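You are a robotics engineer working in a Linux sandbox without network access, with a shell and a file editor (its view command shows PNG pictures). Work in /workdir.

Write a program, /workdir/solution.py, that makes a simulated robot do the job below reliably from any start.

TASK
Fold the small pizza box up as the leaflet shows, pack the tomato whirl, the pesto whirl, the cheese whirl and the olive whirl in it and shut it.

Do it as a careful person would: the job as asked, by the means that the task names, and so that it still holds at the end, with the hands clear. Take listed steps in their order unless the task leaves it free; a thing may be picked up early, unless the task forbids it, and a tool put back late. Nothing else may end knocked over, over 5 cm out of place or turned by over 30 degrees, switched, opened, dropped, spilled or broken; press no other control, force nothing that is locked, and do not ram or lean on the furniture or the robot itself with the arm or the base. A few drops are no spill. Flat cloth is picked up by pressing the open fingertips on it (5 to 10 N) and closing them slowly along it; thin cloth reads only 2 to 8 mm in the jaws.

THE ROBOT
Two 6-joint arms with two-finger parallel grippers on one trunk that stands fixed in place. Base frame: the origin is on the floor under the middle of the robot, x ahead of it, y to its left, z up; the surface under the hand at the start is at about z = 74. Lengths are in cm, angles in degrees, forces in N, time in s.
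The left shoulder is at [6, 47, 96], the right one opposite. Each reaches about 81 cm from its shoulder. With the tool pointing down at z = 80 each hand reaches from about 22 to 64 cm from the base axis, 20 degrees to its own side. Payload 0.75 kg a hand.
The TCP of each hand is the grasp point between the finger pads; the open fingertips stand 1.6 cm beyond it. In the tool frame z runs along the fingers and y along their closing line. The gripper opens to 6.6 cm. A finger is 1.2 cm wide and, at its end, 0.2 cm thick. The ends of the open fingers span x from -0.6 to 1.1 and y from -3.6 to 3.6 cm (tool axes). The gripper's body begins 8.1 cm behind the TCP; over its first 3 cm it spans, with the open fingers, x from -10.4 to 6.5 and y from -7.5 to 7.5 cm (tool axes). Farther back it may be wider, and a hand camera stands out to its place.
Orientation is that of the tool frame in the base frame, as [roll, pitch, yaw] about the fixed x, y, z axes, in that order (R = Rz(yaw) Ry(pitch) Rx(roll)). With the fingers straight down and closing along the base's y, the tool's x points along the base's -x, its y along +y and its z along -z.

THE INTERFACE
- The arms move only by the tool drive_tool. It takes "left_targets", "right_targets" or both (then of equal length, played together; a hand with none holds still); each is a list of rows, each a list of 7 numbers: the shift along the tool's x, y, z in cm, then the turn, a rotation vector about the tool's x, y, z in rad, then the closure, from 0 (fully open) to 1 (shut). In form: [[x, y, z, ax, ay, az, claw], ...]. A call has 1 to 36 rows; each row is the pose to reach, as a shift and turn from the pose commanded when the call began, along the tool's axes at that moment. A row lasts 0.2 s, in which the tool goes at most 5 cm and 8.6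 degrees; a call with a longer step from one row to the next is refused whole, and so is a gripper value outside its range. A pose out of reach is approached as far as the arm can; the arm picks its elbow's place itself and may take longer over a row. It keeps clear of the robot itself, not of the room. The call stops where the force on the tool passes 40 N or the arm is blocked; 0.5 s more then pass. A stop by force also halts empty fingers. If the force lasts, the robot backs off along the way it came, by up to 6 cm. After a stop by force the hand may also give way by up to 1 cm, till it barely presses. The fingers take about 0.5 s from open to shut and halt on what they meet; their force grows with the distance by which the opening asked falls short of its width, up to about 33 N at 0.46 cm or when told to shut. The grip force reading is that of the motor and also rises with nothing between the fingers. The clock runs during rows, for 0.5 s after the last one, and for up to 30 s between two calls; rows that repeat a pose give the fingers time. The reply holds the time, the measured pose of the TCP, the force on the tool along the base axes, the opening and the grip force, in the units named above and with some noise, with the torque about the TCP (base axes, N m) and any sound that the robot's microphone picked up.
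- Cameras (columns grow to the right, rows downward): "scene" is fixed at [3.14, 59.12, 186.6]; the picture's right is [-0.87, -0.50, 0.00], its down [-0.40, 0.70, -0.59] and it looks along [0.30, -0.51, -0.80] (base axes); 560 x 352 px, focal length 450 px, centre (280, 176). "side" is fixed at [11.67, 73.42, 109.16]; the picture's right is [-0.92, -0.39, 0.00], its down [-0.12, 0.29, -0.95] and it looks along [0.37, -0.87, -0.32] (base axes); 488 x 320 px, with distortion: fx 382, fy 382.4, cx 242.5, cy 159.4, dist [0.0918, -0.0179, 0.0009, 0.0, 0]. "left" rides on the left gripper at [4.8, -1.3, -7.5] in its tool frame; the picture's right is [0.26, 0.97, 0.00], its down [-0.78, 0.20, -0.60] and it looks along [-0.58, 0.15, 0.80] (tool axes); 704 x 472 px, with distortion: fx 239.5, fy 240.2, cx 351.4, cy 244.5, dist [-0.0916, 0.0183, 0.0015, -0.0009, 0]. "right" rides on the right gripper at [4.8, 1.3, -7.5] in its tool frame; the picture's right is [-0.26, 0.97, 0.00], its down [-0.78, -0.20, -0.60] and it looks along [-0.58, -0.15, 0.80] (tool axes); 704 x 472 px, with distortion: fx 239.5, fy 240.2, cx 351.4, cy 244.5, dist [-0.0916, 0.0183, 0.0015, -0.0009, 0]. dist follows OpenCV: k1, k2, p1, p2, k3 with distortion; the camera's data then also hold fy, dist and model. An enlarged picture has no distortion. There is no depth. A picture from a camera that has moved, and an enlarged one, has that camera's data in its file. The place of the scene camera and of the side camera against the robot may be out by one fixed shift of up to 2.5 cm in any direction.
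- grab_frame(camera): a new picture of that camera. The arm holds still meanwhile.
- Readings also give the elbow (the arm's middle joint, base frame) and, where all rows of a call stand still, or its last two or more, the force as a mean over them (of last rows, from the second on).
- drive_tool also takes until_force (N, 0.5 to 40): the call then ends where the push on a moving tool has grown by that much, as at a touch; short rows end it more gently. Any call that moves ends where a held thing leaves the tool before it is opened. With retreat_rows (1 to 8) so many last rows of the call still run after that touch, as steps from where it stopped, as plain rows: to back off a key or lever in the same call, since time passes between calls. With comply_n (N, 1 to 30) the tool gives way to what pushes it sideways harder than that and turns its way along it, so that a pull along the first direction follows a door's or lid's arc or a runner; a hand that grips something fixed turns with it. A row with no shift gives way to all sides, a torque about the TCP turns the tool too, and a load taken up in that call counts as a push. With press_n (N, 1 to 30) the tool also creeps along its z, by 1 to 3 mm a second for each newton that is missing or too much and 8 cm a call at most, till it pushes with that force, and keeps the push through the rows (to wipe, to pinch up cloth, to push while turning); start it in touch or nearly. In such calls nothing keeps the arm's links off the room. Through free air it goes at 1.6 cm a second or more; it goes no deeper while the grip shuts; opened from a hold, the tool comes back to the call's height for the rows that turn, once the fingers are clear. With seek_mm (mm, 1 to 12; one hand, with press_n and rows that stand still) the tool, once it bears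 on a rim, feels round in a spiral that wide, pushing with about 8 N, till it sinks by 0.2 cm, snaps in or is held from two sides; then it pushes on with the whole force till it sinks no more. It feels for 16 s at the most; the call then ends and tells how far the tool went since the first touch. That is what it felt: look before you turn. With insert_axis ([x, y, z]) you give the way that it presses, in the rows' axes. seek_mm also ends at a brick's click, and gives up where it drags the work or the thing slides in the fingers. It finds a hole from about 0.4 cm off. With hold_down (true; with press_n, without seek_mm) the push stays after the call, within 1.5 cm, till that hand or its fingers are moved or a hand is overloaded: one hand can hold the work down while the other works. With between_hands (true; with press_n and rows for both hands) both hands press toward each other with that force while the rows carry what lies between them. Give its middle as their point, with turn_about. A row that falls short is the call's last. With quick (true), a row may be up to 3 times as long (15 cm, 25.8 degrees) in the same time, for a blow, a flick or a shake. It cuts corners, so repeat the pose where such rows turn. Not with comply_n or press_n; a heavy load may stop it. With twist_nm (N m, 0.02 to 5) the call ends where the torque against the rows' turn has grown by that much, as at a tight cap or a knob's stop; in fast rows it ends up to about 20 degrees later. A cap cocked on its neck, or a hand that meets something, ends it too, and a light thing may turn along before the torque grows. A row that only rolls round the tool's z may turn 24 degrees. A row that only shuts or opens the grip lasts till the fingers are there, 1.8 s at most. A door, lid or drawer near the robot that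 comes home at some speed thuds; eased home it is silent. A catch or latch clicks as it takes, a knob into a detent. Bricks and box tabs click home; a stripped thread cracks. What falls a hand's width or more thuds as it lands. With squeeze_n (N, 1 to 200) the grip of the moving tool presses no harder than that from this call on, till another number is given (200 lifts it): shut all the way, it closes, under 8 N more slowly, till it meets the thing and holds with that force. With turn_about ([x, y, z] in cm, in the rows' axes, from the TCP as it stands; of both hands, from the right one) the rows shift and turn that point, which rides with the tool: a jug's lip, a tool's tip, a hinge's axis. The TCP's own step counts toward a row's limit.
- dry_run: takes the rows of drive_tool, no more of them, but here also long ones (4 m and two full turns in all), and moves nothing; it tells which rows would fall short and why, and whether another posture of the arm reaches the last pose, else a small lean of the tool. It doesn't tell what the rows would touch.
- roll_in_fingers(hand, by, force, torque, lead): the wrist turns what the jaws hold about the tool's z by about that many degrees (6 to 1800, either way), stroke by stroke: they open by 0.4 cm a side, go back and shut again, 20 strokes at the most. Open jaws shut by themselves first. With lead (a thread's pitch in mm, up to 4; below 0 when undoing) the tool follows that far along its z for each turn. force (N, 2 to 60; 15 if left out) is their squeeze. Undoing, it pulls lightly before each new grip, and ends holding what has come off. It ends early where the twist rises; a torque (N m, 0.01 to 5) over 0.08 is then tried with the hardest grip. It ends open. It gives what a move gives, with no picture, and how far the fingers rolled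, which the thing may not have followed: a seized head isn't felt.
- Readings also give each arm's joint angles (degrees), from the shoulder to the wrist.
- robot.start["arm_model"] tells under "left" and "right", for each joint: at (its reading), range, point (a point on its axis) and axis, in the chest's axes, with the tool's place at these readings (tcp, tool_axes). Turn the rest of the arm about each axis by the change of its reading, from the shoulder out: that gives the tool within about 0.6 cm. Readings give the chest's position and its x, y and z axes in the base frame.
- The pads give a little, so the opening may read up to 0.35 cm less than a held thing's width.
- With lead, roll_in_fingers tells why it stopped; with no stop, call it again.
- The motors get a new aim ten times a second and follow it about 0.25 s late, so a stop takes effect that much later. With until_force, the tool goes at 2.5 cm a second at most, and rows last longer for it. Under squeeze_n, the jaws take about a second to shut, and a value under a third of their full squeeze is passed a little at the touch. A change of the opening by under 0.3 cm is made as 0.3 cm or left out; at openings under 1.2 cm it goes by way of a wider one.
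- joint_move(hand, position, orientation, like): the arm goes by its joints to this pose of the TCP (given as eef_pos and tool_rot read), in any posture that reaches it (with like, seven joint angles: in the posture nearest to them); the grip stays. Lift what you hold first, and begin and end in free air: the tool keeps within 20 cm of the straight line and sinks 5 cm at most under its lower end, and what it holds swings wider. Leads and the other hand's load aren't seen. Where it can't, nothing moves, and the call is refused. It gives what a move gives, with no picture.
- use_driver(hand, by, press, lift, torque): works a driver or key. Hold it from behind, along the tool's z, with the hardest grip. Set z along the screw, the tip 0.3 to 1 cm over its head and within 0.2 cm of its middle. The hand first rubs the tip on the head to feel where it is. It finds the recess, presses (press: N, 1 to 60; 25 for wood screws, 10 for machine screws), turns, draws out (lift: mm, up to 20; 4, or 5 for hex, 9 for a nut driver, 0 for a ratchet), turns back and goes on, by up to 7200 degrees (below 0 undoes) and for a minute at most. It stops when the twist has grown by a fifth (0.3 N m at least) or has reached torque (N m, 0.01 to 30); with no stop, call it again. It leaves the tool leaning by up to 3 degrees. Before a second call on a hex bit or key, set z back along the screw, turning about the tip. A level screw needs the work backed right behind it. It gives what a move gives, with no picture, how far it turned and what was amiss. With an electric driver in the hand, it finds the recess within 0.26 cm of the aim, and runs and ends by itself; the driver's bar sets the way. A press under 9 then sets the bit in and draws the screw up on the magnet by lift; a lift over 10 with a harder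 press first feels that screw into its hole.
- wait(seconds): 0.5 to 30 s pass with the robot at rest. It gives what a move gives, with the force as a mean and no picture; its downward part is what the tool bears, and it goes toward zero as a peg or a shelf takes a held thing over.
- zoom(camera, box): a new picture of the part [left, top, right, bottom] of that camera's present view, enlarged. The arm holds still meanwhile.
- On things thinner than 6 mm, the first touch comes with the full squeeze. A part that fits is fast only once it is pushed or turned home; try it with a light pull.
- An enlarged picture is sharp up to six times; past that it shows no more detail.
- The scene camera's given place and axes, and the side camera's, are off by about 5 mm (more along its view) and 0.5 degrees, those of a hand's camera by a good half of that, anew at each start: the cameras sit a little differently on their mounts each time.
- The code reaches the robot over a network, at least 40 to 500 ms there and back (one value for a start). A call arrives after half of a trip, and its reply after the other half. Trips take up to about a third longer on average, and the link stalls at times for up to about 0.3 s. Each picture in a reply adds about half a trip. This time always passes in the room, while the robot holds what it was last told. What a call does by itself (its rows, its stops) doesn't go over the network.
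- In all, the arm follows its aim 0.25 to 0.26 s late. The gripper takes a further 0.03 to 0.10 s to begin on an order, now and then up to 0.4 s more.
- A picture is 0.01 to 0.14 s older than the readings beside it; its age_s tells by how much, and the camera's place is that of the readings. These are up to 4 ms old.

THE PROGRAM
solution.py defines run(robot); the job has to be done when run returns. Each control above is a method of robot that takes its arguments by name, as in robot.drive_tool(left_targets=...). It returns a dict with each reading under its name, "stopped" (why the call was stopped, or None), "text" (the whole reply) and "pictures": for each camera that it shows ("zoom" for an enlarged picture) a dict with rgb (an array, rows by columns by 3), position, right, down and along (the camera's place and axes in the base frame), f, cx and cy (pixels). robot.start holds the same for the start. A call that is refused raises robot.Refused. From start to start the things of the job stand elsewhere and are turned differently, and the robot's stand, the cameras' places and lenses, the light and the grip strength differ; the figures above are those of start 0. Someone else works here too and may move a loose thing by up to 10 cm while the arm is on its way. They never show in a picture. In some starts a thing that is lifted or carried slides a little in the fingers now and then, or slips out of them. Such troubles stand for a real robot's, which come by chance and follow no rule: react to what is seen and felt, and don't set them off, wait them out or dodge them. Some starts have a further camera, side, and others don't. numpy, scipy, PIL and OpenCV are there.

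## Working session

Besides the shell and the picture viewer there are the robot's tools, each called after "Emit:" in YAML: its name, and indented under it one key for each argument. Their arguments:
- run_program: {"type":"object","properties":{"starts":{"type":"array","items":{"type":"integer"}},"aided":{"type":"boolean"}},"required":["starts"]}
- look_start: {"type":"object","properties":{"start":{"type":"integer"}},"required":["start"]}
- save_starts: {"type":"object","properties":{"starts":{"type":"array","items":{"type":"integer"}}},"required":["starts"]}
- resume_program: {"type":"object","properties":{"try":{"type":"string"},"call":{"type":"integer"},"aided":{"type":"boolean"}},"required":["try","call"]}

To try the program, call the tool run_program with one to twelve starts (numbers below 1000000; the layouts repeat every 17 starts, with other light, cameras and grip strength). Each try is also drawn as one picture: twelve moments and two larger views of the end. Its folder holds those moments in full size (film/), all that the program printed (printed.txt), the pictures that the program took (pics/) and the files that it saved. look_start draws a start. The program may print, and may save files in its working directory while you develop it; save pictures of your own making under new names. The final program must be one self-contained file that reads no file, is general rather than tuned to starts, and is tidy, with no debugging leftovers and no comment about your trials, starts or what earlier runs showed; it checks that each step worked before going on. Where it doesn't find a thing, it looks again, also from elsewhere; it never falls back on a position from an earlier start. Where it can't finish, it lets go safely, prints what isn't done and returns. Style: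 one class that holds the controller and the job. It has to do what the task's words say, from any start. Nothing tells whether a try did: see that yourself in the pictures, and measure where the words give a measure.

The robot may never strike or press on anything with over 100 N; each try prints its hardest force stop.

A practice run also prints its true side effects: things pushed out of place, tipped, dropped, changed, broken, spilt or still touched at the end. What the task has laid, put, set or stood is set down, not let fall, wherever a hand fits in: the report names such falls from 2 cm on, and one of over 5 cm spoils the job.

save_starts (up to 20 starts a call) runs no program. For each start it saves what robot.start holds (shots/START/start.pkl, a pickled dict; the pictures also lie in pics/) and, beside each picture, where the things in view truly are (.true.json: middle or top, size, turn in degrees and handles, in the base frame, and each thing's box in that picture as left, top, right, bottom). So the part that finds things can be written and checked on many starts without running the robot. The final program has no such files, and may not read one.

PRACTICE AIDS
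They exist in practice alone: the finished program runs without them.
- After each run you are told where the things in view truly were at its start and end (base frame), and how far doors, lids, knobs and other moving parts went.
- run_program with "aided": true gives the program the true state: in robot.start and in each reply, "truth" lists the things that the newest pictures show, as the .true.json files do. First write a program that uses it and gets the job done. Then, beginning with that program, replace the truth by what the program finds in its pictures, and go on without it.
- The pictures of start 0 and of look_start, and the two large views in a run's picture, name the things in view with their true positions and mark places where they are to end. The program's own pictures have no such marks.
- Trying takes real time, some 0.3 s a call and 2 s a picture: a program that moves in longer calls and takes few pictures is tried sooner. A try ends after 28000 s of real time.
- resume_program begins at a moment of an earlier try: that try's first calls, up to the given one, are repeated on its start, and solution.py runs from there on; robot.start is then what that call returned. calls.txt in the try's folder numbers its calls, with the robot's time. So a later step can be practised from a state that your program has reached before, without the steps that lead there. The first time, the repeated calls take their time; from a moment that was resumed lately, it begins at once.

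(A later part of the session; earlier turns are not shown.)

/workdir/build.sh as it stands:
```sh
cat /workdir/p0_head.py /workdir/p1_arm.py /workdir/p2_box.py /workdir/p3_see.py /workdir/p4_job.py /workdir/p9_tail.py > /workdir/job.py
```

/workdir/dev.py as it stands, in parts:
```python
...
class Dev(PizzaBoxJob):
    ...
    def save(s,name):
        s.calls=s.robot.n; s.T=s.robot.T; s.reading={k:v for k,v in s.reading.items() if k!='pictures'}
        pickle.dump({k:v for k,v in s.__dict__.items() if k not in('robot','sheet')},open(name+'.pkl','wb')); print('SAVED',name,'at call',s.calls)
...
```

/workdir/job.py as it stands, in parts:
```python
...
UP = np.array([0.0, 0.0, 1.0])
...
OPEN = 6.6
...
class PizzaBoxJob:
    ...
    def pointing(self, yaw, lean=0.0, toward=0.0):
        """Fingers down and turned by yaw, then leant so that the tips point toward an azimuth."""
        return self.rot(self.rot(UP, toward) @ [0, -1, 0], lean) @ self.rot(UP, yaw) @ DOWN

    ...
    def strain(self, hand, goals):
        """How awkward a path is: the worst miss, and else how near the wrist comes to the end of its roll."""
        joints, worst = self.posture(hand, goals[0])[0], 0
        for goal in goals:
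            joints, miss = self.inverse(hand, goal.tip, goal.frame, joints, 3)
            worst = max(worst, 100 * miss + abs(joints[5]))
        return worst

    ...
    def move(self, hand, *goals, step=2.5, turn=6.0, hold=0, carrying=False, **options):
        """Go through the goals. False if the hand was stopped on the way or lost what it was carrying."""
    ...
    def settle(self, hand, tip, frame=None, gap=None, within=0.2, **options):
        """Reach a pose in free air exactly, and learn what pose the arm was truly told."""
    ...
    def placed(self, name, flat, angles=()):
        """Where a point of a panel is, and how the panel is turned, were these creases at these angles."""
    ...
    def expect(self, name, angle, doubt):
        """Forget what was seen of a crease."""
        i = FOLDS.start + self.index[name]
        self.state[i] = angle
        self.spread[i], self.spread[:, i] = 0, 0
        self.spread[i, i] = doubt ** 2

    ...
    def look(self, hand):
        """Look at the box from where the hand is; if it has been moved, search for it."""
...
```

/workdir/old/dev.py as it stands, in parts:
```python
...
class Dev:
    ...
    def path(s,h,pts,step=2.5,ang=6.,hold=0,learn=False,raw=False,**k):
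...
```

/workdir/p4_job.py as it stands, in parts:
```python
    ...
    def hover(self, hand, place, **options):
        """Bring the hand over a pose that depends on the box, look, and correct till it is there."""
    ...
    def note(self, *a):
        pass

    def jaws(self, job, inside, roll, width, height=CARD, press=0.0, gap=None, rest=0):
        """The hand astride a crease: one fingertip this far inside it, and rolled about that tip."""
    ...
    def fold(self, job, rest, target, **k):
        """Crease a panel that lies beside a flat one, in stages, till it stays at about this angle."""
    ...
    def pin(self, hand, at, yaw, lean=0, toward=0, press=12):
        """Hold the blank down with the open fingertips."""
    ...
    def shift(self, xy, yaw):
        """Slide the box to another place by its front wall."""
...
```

```bash
cd /workdir && cat > lg2 <<'E'
#!/bin/sh
./lg ${1:-1} 240 | sed 's/rs=89 //; s/ls=89 //; s/fr=\(89\|90\) *//; s/to=9[01] *//; s/in=\(8[89]\|90\) *//; s/[lr]fe=90 *//g; s/  */ /g; s/\[ /[/g'
E
chmod +x lg2; ./lg2 | grep -v ' down \| shut '
```

```text
/workdir/runs/056_start7/
 336 look l ok 71/156 s2 box 38.0,18.3,180 err(0.0,0.2,0) 
 340 hold l at [-0.03 -8.19 2.5 ] err [-0.03 0.09 -0. ] w 0.88/0.6 gf 14 F [2 -2 7] | 38.0,18.0,180 in=91
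 341 moved l at [-0.05 -8.26 2.55] err [-0.05 0.02 0.05] w 0.88/0.6 gf 14 F [-10 9 2] | 38.0,13.8,180 in=91
SAVED shifted at call 343
outer -1
 345 look r ok 26/46 s1 box 38.2,13.9,180 err(0.2,0.1,0) 
 349 roll r at [-0.08 30.8 1.21] err [-0.08 0.52 0.07] w 6.18/5.8 gf 9 F [-4 -8 22] | 37.9,13.8,180 rbe=80 lbe=81 to=89 fl=28
 350 roll r at [-0.01 30.4 1.79] err [-0.01 0.49 0.06] w 5.84/5.5 gf 7 F [-9 -17 21] | 37.9,13.8,180 rbe=80 lbe=81 to=89 fl=47
 351 roll r at [-0.03 29.82 2.25] err [-0.03 0.43 0.1 ] w 5.33/5.1 gf 8 F [-10 -18 22] | 37.9,13.9,180 rbe=80 lbe=81 to=89 fl=65
 354 look r ok 25/57 s2 box 38.2,14.2,180 err(0.2,0.0,0) fl=32/30
 358 roll r at [0.02 29.92 1.07] err [0.02 -0.1 -0. ] w 5.6/5.4 gf 5 F [-6 -6 17] | 38.0,14.2,180 rbe=80 lbe=81 to=89 fl=59
 359 roll r at [0.09 29.04 1.43] err [0.09 -0.21 -0.09] w 4.2/4.3 gf 0 F [-7 -11 18] | 38.0,14.2,180 rbe=80 lbe=81 to=89 fl=92
 360 roll r at [0.15 28.12 1.26] err [0.14 -0.14 -0.15] w 2.37/2.6 gf 0 F [-6 -13 16] | 38.0,14.2,180 rbe=80 lbe=81 to=89 fl=126
 363 look r ok 25/53 s1 box 38.4,14.4,180 err(0.5,0.2,-0) fl=64/65
SAVED flap at call 363
outer 1
 365 look r ok 76/162 s1 box 38.4,14.4,180 err(0.5,0.2,-0) 
 369 roll r at [8.4 23.83 1.26] err [0.46 -0.17 0.15] w 5.98/5.5 gf 7 F [-13 -11 22] | 38.0,14.2,180 rbe=80 rw=27 lbe=81 to=89 fl=65
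 370 roll r at [7.97 23.85 1.83] err [0.37 -0.15 0.15] w 5.68/5.3 gf 6 F [-8 -5 21] | 38.0,14.3,180 rbe=80 rw=45 lbe=81 to=89 fl=65
 371 roll r at [7.55 23.87 2.28] err [0.44 -0.13 0.17] w 5.24/5.0 gf 6 F [-15 -12 22] | 38.0,14.3,180 rbe=80 rw=62 lbe=81 to=89 fl=65
 374 look r ok 72/162 s2 box 38.7,14.3,180 err(0.5,0.2,-1) rw=28/28
 379 roll r at [7.66 23.96 1.19] err [-0.24 -0.04 0.12] w 5.62/5.3 gf 6 F [0 -1 22] | 38.2,14.2,181 rbe=80 rw=54 lbe=81 to=89 fl=65
 380 roll r at [7.01 23.97 1.73] err [-0.26 -0.03 0.14] w 4.67/4.6 gf 3 F [-8 -8 21] | 38.2,14.2,181 rbe=80 rw=80 lbe=81 to=89 fl=65
 381 roll r at [6.41 24.11 1.73] err [-0.08 0.11 -0.02] w 3.29/3.5 gf 0 F [-9 -7 21] | 38.2,14.2,181 rbe=80 rw=108 lbe=81 to=89 fl=65
 384 look r ok 71/160 s2 box 38.7,14.4,180 err(0.4,0.2,-1) rw=57/58
 388 bend r at [6.82 24.03 0.73] err [0.07 0.03 0.13] w 5.35/5.5 gf 0 F [-8 -10 18] | 38.2,14.2,181 rbe=80 rw=64 lbe=81 to=89 fl=65
 389 bend r at [6.34 24.05 1.43] err [0.07 0.05 0.18] w 4.76/4.9 gf 0 F [-12 -12 22] | 38.3,14.2,181 rbe=80 rw=86 lbe=81 to=89 fl=64
 390 bend r at [5.56 24.09 1.75] err [-0.01 0.09 0.18] w 3.72/4.0 gf 0 F [-10 -8 25] | 38.3,14.2,181 rbe=80 rw=111 lbe=81 to=89 fl=64
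 391 bend r at [5.21 24.19 1.29] err [0.18 0.19 0.13] w 2.33/2.7 gf 0 F [-17 -14 27] | 38.2,14.2,181 rbe=80 rw=130 lbe=81 to=89 fl=64
 394 look r ok 74/158 s0 box 39.0,14.6,180 err(0.5,0.3,-1) rw=68/70
 398 bend r at [5.98 23.9 1.07] err [-0.13 -0.1 0.16] w 5.75/5.8 gf 0 F [-6 -6 17] | 38.4,14.3,181 rbe=80 rw=79 lbe=81 to=89 fl=64
 399 bend r at [5.29 23.99 1.65] err [-0.2 -0.01 0.14] w 4.81/5.0 gf 0 F [-9 -7 20] | 38.4,14.3,181 rbe=80 rw=103 lbe=81 to=89 fl=64
 400 bend r at [4.5 24.01 1.79] err [-0.26 0. 0.26] w 3.62/3.8 gf 0 F [-14 -9 24] | 38.4,14.3,181 rbe=80 rw=126 lbe=81 to=89 fl=64
 401 bend r at [4.33 24.08 1.34] err [0.03 0.08 0.19] w 2.4/2.6 gf 0 F [-17 -13 27] | 38.4,14.3,181 rbe=80 rw=145 lbe=81 to=89 fl=64
 404 look r ok 72/160 s0 box 39.0,14.4,180 err(0.5,0.2,-1) rw=75/77
SAVED rightwing at call 404
outer -1
 406 look r ok 48/110 s1 box 39.0,14.4,180 err(0.5,0.2,-1) 
 412 roll r at [-8.08 24.29 1.23] err [-0.16 0.29 0.06] w 6.06/5.9 gf 0 F [14 11 8] | 38.4,14.2,180 rbe=80 rw=77 lbe=80 to=89 fl=64
 413 roll r at [-7.66 24.32 1.72] err [-0.13 0.32 -0.04] w 5.58/5.6 gf 0 F [12 10 7] | 38.4,14.2,180 rbe=80 rw=77 lbe=80 to=89 fl=64
 416 look r ok 41/102 s1 box 38.8,14.4,180 err(0.5,0.1,-0) lw=-3/0~5
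 421 roll r at [-8.32 24.39 1.2 ] err [-0.4 0.39 0.04] w 6.29/5.9 gf 9 F [14 11 9] | 38.3,14.3,180 rbe=80 rw=77 lbe=80 to=89 lw=27 fl=64
 422 roll r at [-7.93 24.33 1.89] err [-0.39 0.33 0.15] w 5.86/5.6 gf 6 F [14 10 9] | 38.2,14.3,179 rbe=80 rw=77 lbe=80 to=89 lw=46 fl=64
 423 roll r at [-7.06 24.41 2.1 ] err [-0.05 0.41 -0.07] w 5.09/5.2 gf 0 F [6 4 11] | 38.1,14.3,179 rbe=80 rw=77 lbe=80 to=89 lw=24 fl=64
 426 look r ok 44/104 s1 box 38.5,14.5,179 err(0.4,0.1,-0) lw=24/24
 430 roll r at [-8.18 24.05 1.17] err [-0.13 0.05 0.07] w 5.79/5.5 gf 6 F [13 11 10] | 38.0,14.4,179 rbe=80 rw=77 lbe=80 to=89 lw=49 fl=64
 431 roll r at [-7.69 24.18 1.72] err [-0.26 0.18 0.07] w 4.92/4.8 gf 3 F [13 11 8] | 38.0,14.3,179 rbe=80 rw=77 lbe=80 to=89 lw=72 fl=64
 !! 432 ['stopped in row 7 (right hand): the held thing left the tool; the commanded pose is now the measured one']
 432 roll r at [-6.94 24.22 1.89] err [0. 0. 0.] w 3.95/3.9 gf 0 F [1 2 4] | 37.9,14.3,179 rbe=80 rw=77 lbe=80 to=89 lw=97 fl=64
 435 look r ok 34/109 s1 box 38.2,14.6,177 err(0.5,0.2,0) lw=51/51
 439 bend r at [-7.2 24.01 0.5 ] err [-0.2 0.01 0.1 ] w 5.23/5.2 gf 0 F [14 13 7] | 37.8,14.5,178 rbe=80 rw=77 lbe=80 to=89 lw=61 fl=64
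 440 bend r at [-6.66 24.08 1.12] err [-0.08 0.08 0.01] w 4.5/4.7 gf 0 F [12 14 6] | 37.8,14.5,178 rbe=80 rw=77 lbe=80 to=89 lw=87 fl=64
 441 bend r at [-6.02 24.06 1.57] err [-0.13 0.06 0.1 ] w 3.58/3.8 gf 0 F [6 4 21] | 37.8,14.5,178 rbe=80 rw=77 lbe=80 to=89 lw=111 fl=64
 442 bend r at [-5.44 24.08 1.16] err [-0.13 0.08 0.09] w 2.14/2.4 gf 0 F [5 4 24] | 37.8,14.5,178 rbe=80 rw=77 lbe=80 to=89 lw=138 fl=64
 445 look r ok 39/110 s1 box 38.2,14.7,177 err(0.6,0.2,0) to=85/89 lw=72/73
 448 bend r at [-5.89 24.08 0.89] err [0.02 0.08 0.01] w 5.69/5.7 gf 0 F [9 9 10] | 37.7,14.5,177 rbe=80 rw=77 lbe=80 to=89 lw=83 fl=64
 449 bend r at [-5.39 24.14 1.56] err [-0.06 0.14 0.11] w 5.07/5.0 gf 0 F [5 6 12] | 37.7,14.5,177 rbe=80 rw=77 lbe=80 to=89 lw=102 fl=64
 450 bend r at [-4.61 24.19 1.64] err [-0.01 0.19 0.08] w 3.64/3.9 gf 0 F [0 0 28] | 37.7,14.5,177 rbe=80 rw=77 lbe=80 to=89 lw=128 fl=64
 451 bend r at [-4.23 24.16 1.32] err [-0.07 0.16 0.14] w 2.71/2.7 gf 0 F [2 -1 29] | 37.7,14.5,177 rbe=80 rw=77 lbe=80 to=89 lw=145 fl=64
 454 look r ok 44/111 s0 box 38.2,14.9,177 err(0.5,0.3,0) to=84/89 lw=77/79
SAVED leftwing at call 454
```

```bash
cd /workdir
cat >> p4_job.py <<'E'

    def by_wing(self, back, lid, gap, above=0.0):
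        """The right hand's jaws on the outer corner of the right wing, with the lid this far up."""
        point = self.placed("right wing", (10.6, 26.3), {"back": back, "lid": lid, "right wing": 90})[0]
        return self.goal(point + above * UP, self.pointing(self.yaw + 90 * self.wing_turn), gap)

    def raise_back(self, most):
        self.wing_turn = -1
        self.hover("right", lambda: self.by_wing(0, 0, OPEN, 8))
        goal = self.by_wing(0, 0, 3.5, 3)
        self.settle("right", goal.tip, goal.frame, goal.gap)
        self.move("right", self.by_wing(0, 0, 3.5), self.by_wing(0, 0, 0), hold=4, squeeze_n=10)
        self.note('wing', 'right')
        for back in np.linspace(0, most, 7)[1:]:
            self.move("right", self.by_wing(back - most / 12, 0, 0), self.by_wing(back, 0, 0), step=1.5)
            self.note('back', 'right')
        rest = 0.6 * (most - 12)
        self.move("right", *[self.by_wing(back, 0, 0) for back in np.linspace(most, rest, 5)], self.by_wing(rest, 0, 3),
                  self.goal(rest=2), self.by_wing(rest, 0, 3, 6), squeeze_n=200)
        self.note('free', 'right')
        self.expect("back", rest, 10)
        self.expect("lid", 2, 5)
E
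sh build.sh; cat > solution.py <<'E'
import sys
sys.path.insert(0,'/workdir')
from dev import *
def job_for(d,panel,at):
    job=SimpleNamespace(hand='right',panel=panel,creases=[panel],at=at,outer=1,width=4.3,home=None)
    job.outer=min((1,-1),key=lambda o:(setattr(job,'outer',o),d.strain('right',[d.jaws(job,2,r,OPEN) for r in (0,20,46)]))[1])
    print('outer',job.outer); return job
@guard
def run(robot):
    d=Dev(robot,'056_start7/leftwing.pkl')
    for side,k in (('left',-1),('right',1)):
        d.fold(job_for(d,side+' wing',(7.7*k,24)),84,166)
    d.save('wings')
    d.settle('right',np.array([32,-16,90.]))
    d.shift((37,9),180)
    d.pin('left',(0,2),90,30,90)
    d.save('pin')
    d.raise_back(92)
    d.look('right')
    d.save('back')
E
```

```text
(no output)
```

Emit:
resume_program:
  try: "056_start7"
  call: 454
  aided: true

```text
start 7: the program ran to its end; ended at 1074 s after 49 calls; force stops 0; side effects: wj box is still touched; picture: runs/057_start7/film.png
truly, at the start (base frame, cm): small pizza box middle [41.1, 7.8, 74.1], turned -177.0 degrees; tomato whirl middle [35.7, -35.6, 75.5], turned -81.0 degrees; small pizza box inside top [41.1, 7.7, 74.3], turned -177.0 degrees; pesto whirl middle [37.1, -44.1, 75.5], turned -11.0 degrees; cheese whirl middle [44.2, -34.2, 75.5], turned 59.0 degrees; olive whirl middle [45.6, -42.7, 75.5], turned 129.0 degrees; small pizza box right back ear middle [31.0, -3.9, 74.1], turned to 0.0 degrees (shut 90.0, open 0.0); small pizza box right side middle [30.4, 7.3, 74.1], turned to -0.0 degrees (shut 90.0, open 0.0); small pizza box back wall middle [41.7, -3.4, 74.1], turned to -0.0 degrees (shut 90.0, open 0.0); small pizza box right lid wing middle [32.6, -14.9, 74.1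], turned to 0.0 degrees (shut 90.0, open 0.0); small pizza box lid middle [42.2, -14.1, 74.1], turned to 0.0 degrees (shut 90.0, open 0.0); small pizza box right front ear middle [29.8, 18.5, 74.1], turned to -0.0 degrees (shut 90.0, open 0.0); small pizza box left back ear middle [52.4, -2.8, 74.1], turned to 0.0 degrees (shut 90.0, open 0.0); small pizza box front wall middle [40.5, 19.0, 74.1], turned to -0.0 degrees (shut 90.0, open 0.0); small pizza box left side middle [51.8, 8.4, 74.1], turned to -0.0 degrees (shut 90.0, open 0.0); small baking tray middle [40.7, -39.2, 74.5], turned -81.0 degrees
truly, at the end (base frame, cm): small pizza box middle [36.6, 8.8, 74.1], turned 179.0 degrees; tomato whirl middle [35.7, -35.6, 75.5], turned -81.0 degrees; small pizza box inside top [36.6, 8.7, 74.3], turned 179.0 degrees; pesto whirl middle [37.1, -44.1, 75.5], turned -11.0 degrees; cheese whirl middle [44.2, -34.2, 75.5], turned 59.0 degrees; olive whirl middle [45.6, -42.7, 75.5], turned 129.0 degrees; small pizza box left side middle [44.8, 8.8, 76.7], turned to 88.9 degrees (shut 90.0, open 0.0); small pizza box right side middle [28.4, 8.9, 76.7], turned to 88.9 degrees (shut 90.0, open 0.0); small pizza box left back ear middle [41.9, 0.0, 76.8], turned to 80.8 degrees (shut 90.0, open 0.0); small pizza box inner wall middle [36.7, 16.8, 76.8], turned to 93.6 degrees (shut 90.0, open 0.0); small pizza box right back ear middle [31.1, 0.1, 76.8], turned to 80.5 degrees (shut 90.0, open 0.0); small pizza box front wall middle [36.7, 17.5, 76.7], turned to 89.4 degrees (shut 90.0, open 0.0); small pizza box back wall middle [36.5, -2.3, 74.8], turned to 15.2 degrees (shut 90.0, open 0.0); small pizza box wall top middle [36.7, 17.2, 79.3], turned to 85.5 degrees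 (shut 90.0, open 0.0); small pizza box right front ear middle [31.4, 17.2, 76.8], turned to 89.7 degrees (shut 90.0, open 0.0); small pizza box right lid wing middle [28.7, -12.2, 79.9], turned to 89.0 degrees (shut 90.0, open 0.0)
truly, parts that move: small pizza box right back ear turns from 90 (shut) to 0 (open) degrees: 0 at the start, 0 to 87.9 on the way, 80.5 at the end; small pizza box right side turns from 90 (shut) to 0 (open) degrees: -0 at the start, -0 to 89.2 on the way, 88.9 at the end; small pizza box back wall turns from 90 (shut) to 0 (open) degrees: -0 at the start, -0.2 to 68.8 on the way, 15.2 at the end; small pizza box right lid wing turns from 90 (shut) to 0 (open) degrees: 0 at the start, 0 to 168.4 on the way, 89 at the end; small pizza box lid turns from 90 (shut) to 0 (open) degrees: 0 at the start, -0.1 to 5.5 on the way, 2 at the end; small pizza box right front ear turns from 90 (shut) to 0 (open) degrees: -0 at the start, -0 to 89.7 on the way, 89.7 at the end; small pizza box left back ear turns from 90 (shut) to 0 (open) degrees: 0 at the start, 0 to 87.9 on the way, 80.8 at the end; small pizza box front wall turns from 90 (shut) to 0 (open) degrees: -0 at the start, -0 to 89.5 on the way, 89.4 at the end
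```

```bash
cd /workdir && ./lg2 | grep -v ' down \| shut '
```

```text
/workdir/runs/057_start7/
outer -1
 456 look r ok 40/111 s0 box 38.2,15.0,177 err(0.5,0.4,0) to=84/89
 459 bend r at [-5.69 24.05 1.09] err [-0.04 0.05 0.15] w 5.31/5.3 gf 0 F [11 11 10] | 37.7,14.6,177 rbe=80 rw=77 lbe=80 to=89 lw=93 fl=64
 460 bend r at [-4.82 24.09 1.57] err [0.06 0.09 0.11] w 4.07/4.3 gf 0 F [8 8 14] | 37.8,14.6,177 rbe=80 rw=77 lbe=80 to=89 lw=122 fl=64
 461 bend r at [-4.22 24.12 1.34] err [-0.01 0.12 0.11] w 2.69/2.9 gf 0 F [1 1 28] | 37.8,14.6,177 rbe=80 rw=77 lbe=80 to=89 lw=146 fl=64
 462 bend r at [-3.81 24.22 0.8 ] err [-0.19 0.22 0.06] w 0.95/1.4 gf 0 F [3 -2 25] | 37.8,14.5,177 rbe=80 rw=67 lbe=80 to=89 lw=169 fl=64
 465 look r ok 36/110 s4 box 38.2,15.0,177 err(0.6,0.4,0) to=83/89 rw=73/67 lw=88/99
outer 1
 467 look r ok 48/161 s12 box 38.3,15.0,177 err(0.7,0.4,0) to=83/89 rw=73/67 lw=88/99
 470 bend r at [5.68 24.01 1.17] err [-0.09 0.01 0.16] w 5.56/5.5 gf 0 F [-9 -9 19] | 37.5,14.6,177 rbe=80 rw=89 lbe=80 to=89 lw=99 fl=64
 471 bend r at [4.73 24.2 1.56] err [-0.21 0.2 -0.01] w 4.27/4.5 gf 0 F [-12 -10 22] | 37.5,14.6,177 rbe=80 rw=118 lbe=80 to=89 lw=99 fl=64
 472 bend r at [4.34 24.25 1.19] err [0.1 0.25 -0.06] w 2.55/3.0 gf 0 F [0 1 26] | 37.5,14.6,177 rbe=80 rw=143 lbe=80 to=89 lw=79 fl=64
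 473 bend r at [3.82 24.28 0.66] err [0.2 0.28 -0.08] w 0.92/1.4 gf 0 F [-16 -12 27] | 37.5,14.6,177 rbe=80 rw=168 lbe=80 to=89 lw=68 fl=64
 476 look r ok 58/158 s2 box 38.5,14.9,177 err(0.7,0.3,0) to=83/89 rw=100/99 lw=87/79
SAVED wings at call 476
 479 look l ok 70/172 s8 box 38.2,14.7,178 err(0.4,0.1,1) to=81/89
 482 hold l at [-0.02 -8.41 2.17] err [-0.02 -0.13 -0.33] w 0.88/0.6 gf 14 F [3 -2 9] | 37.8,14.6,177 rbe=80 rw=99 lbe=80 to=89 in=92 fl=64
 483 moved l at [-0.12 -8.4 2.61] err [-0.12 -0.12 0.11] w 0.88/0.6 gf 14 F [-6 8 3] | 36.6,8.9,180 1 rbe=80 rw=99 lbe=80 to=89 in=92 fl=64
 486 look l ok 49/117 s2 box 36.9,9.2,180 err(0.3,0.3,-0) to=81/88
 490 pin l at [-0.07 1.92 0.54] err [-0.07 -0.08 0.24] w 6.53/6.6 gf 0 F [4 -3 20] | 36.6,8.9,179 rbe=80 rw=99 lbe=80 to=88 in=91
SAVED pin at call 490
 492 look r ok 50/151 s2 box 36.9,9.0,180 err(0.3,0.1,1) to=81/88
 494 wing r at [7.69 26.56 2.77] err [-0.01 0.27 -0.29] w 0.23/0.0 gf 11 F [1 1 6] | 36.6,8.9,179 rbe=80 rw=90 lbe=80 to=88 in=91 fl=64
 495 back r at [7.69 24.93 7.32] err [-0. 0.03 -0.31] w 0.24/0.0 gf 11 F [0 0 -10] | 36.6,8.9,179 rbe=80 ba=11 rw=91 li=6 lbe=80 in=91 fl=64
 496 back r at [7.68 22.3 11.29] err [-0.02 -0.05 -0.37] w 0.25/0.0 gf 10 F [1 2 -14] | 36.6,8.9,179 rbe=80 ba=22 rw=90 lbe=81 to=88 in=91 fl=64
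 497 back r at [7.65 18.81 14.44] err [-0.05 -0.01 -0.43] w 0.24/0.0 gf 10 F [-7 -12 -3] | 36.6,8.9,179 rbe=84 ba=33 rw=91 lbe=84 to=86 in=94 fl=64
 498 back r at [7.62 14.63 16.86] err [-0.07 0.06 -0.18] w 0.25/0.0 gf 10 F [-7 -15 -4] | 36.6,8.9,179 rbe=86 ba=52 rw=91 lbe=86 to=86 in=94 fl=64
 499 back r at [7.56 10.09 18.23] err [-0.13 0.2 0.23] w 0.24/0.0 gf 10 F [-9 -21 -1] | 36.6,8.9,179 rbe=88 ba=69 rw=91 lbe=88 to=86 in=94 fl=62
 !! 500 ['stopped in row 4 (right hand): the held thing left the tool; the commanded pose is now the measured one']
 501 back r at [7.64 5.06 17.87] err [-0.05 -0.06 0.18] w 0.0/0.0 gf 18 F [-5 -12 -2] | 36.6,8.8,179 rbe=80 ba=15 li=2 lbe=81 to=86 in=94
 502 free r at [7.51 18.23 21.26] err [-0.18 -0.07 0.04] w 3.0/3.0 gf 0 F [0 1 -9] | 36.6,8.8,179 rbe=80 ba=15 rw=89 lbe=81 to=86 in=94
 503 look r ok 30/119 s9 box 36.9,9.1,180 err(0.3,0.3,1) to=81/86 ba=20/15 rw=100/89
SAVED back at call 503
```

```bash
cd /workdir && ls runs/057_start7/film runs/057_start7/*.jpg; python3 - <<'E'
import cv2,glob,numpy as np
fs=sorted(glob.glob('/workdir/runs/057_start7/film/*'))[-4:]
ims=[cv2.imread(f) for f in fs]; print(ims[0].shape)
h,w=ims[0].shape[:2]
ims=[cv2.resize(im[int(h*.35):int(h*.95),int(w*.15):int(w*.65)],(520,390),interpolation=cv2.INTER_CUBIC) for im in ims]
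v=cv2.resize(cv2.imread('/workdir/runs/057_start7/v503.jpg'),(520,390)); v2=cv2.resize(cv2.imread('/workdir/runs/057_start7/v476.jpg'),(520,390))
cv2.imwrite('/workdir/pics/m.png',np.vstack([np.hstack(ims[:3]),np.hstack([ims[3],v,v2])]))
E
```

```text
runs/057_start7/v456.jpg
runs/057_start7/v465.jpg
runs/057_start7/v467.jpg
runs/057_start7/v476.jpg
runs/057_start7/v479.jpg
runs/057_start7/v486.jpg
runs/057_start7/v492.jpg
runs/057_start7/v503.jpg

runs/057_start7/film:
00_670s.png
01_710s.png
02_750s.png
03_750s.png
04_792s.png
05_834s.png
06_886s.png
07_933s.png
08_984s.png
09_984s.png
10_1038s.png
11_1074s.png
(400, 640, 3)
```

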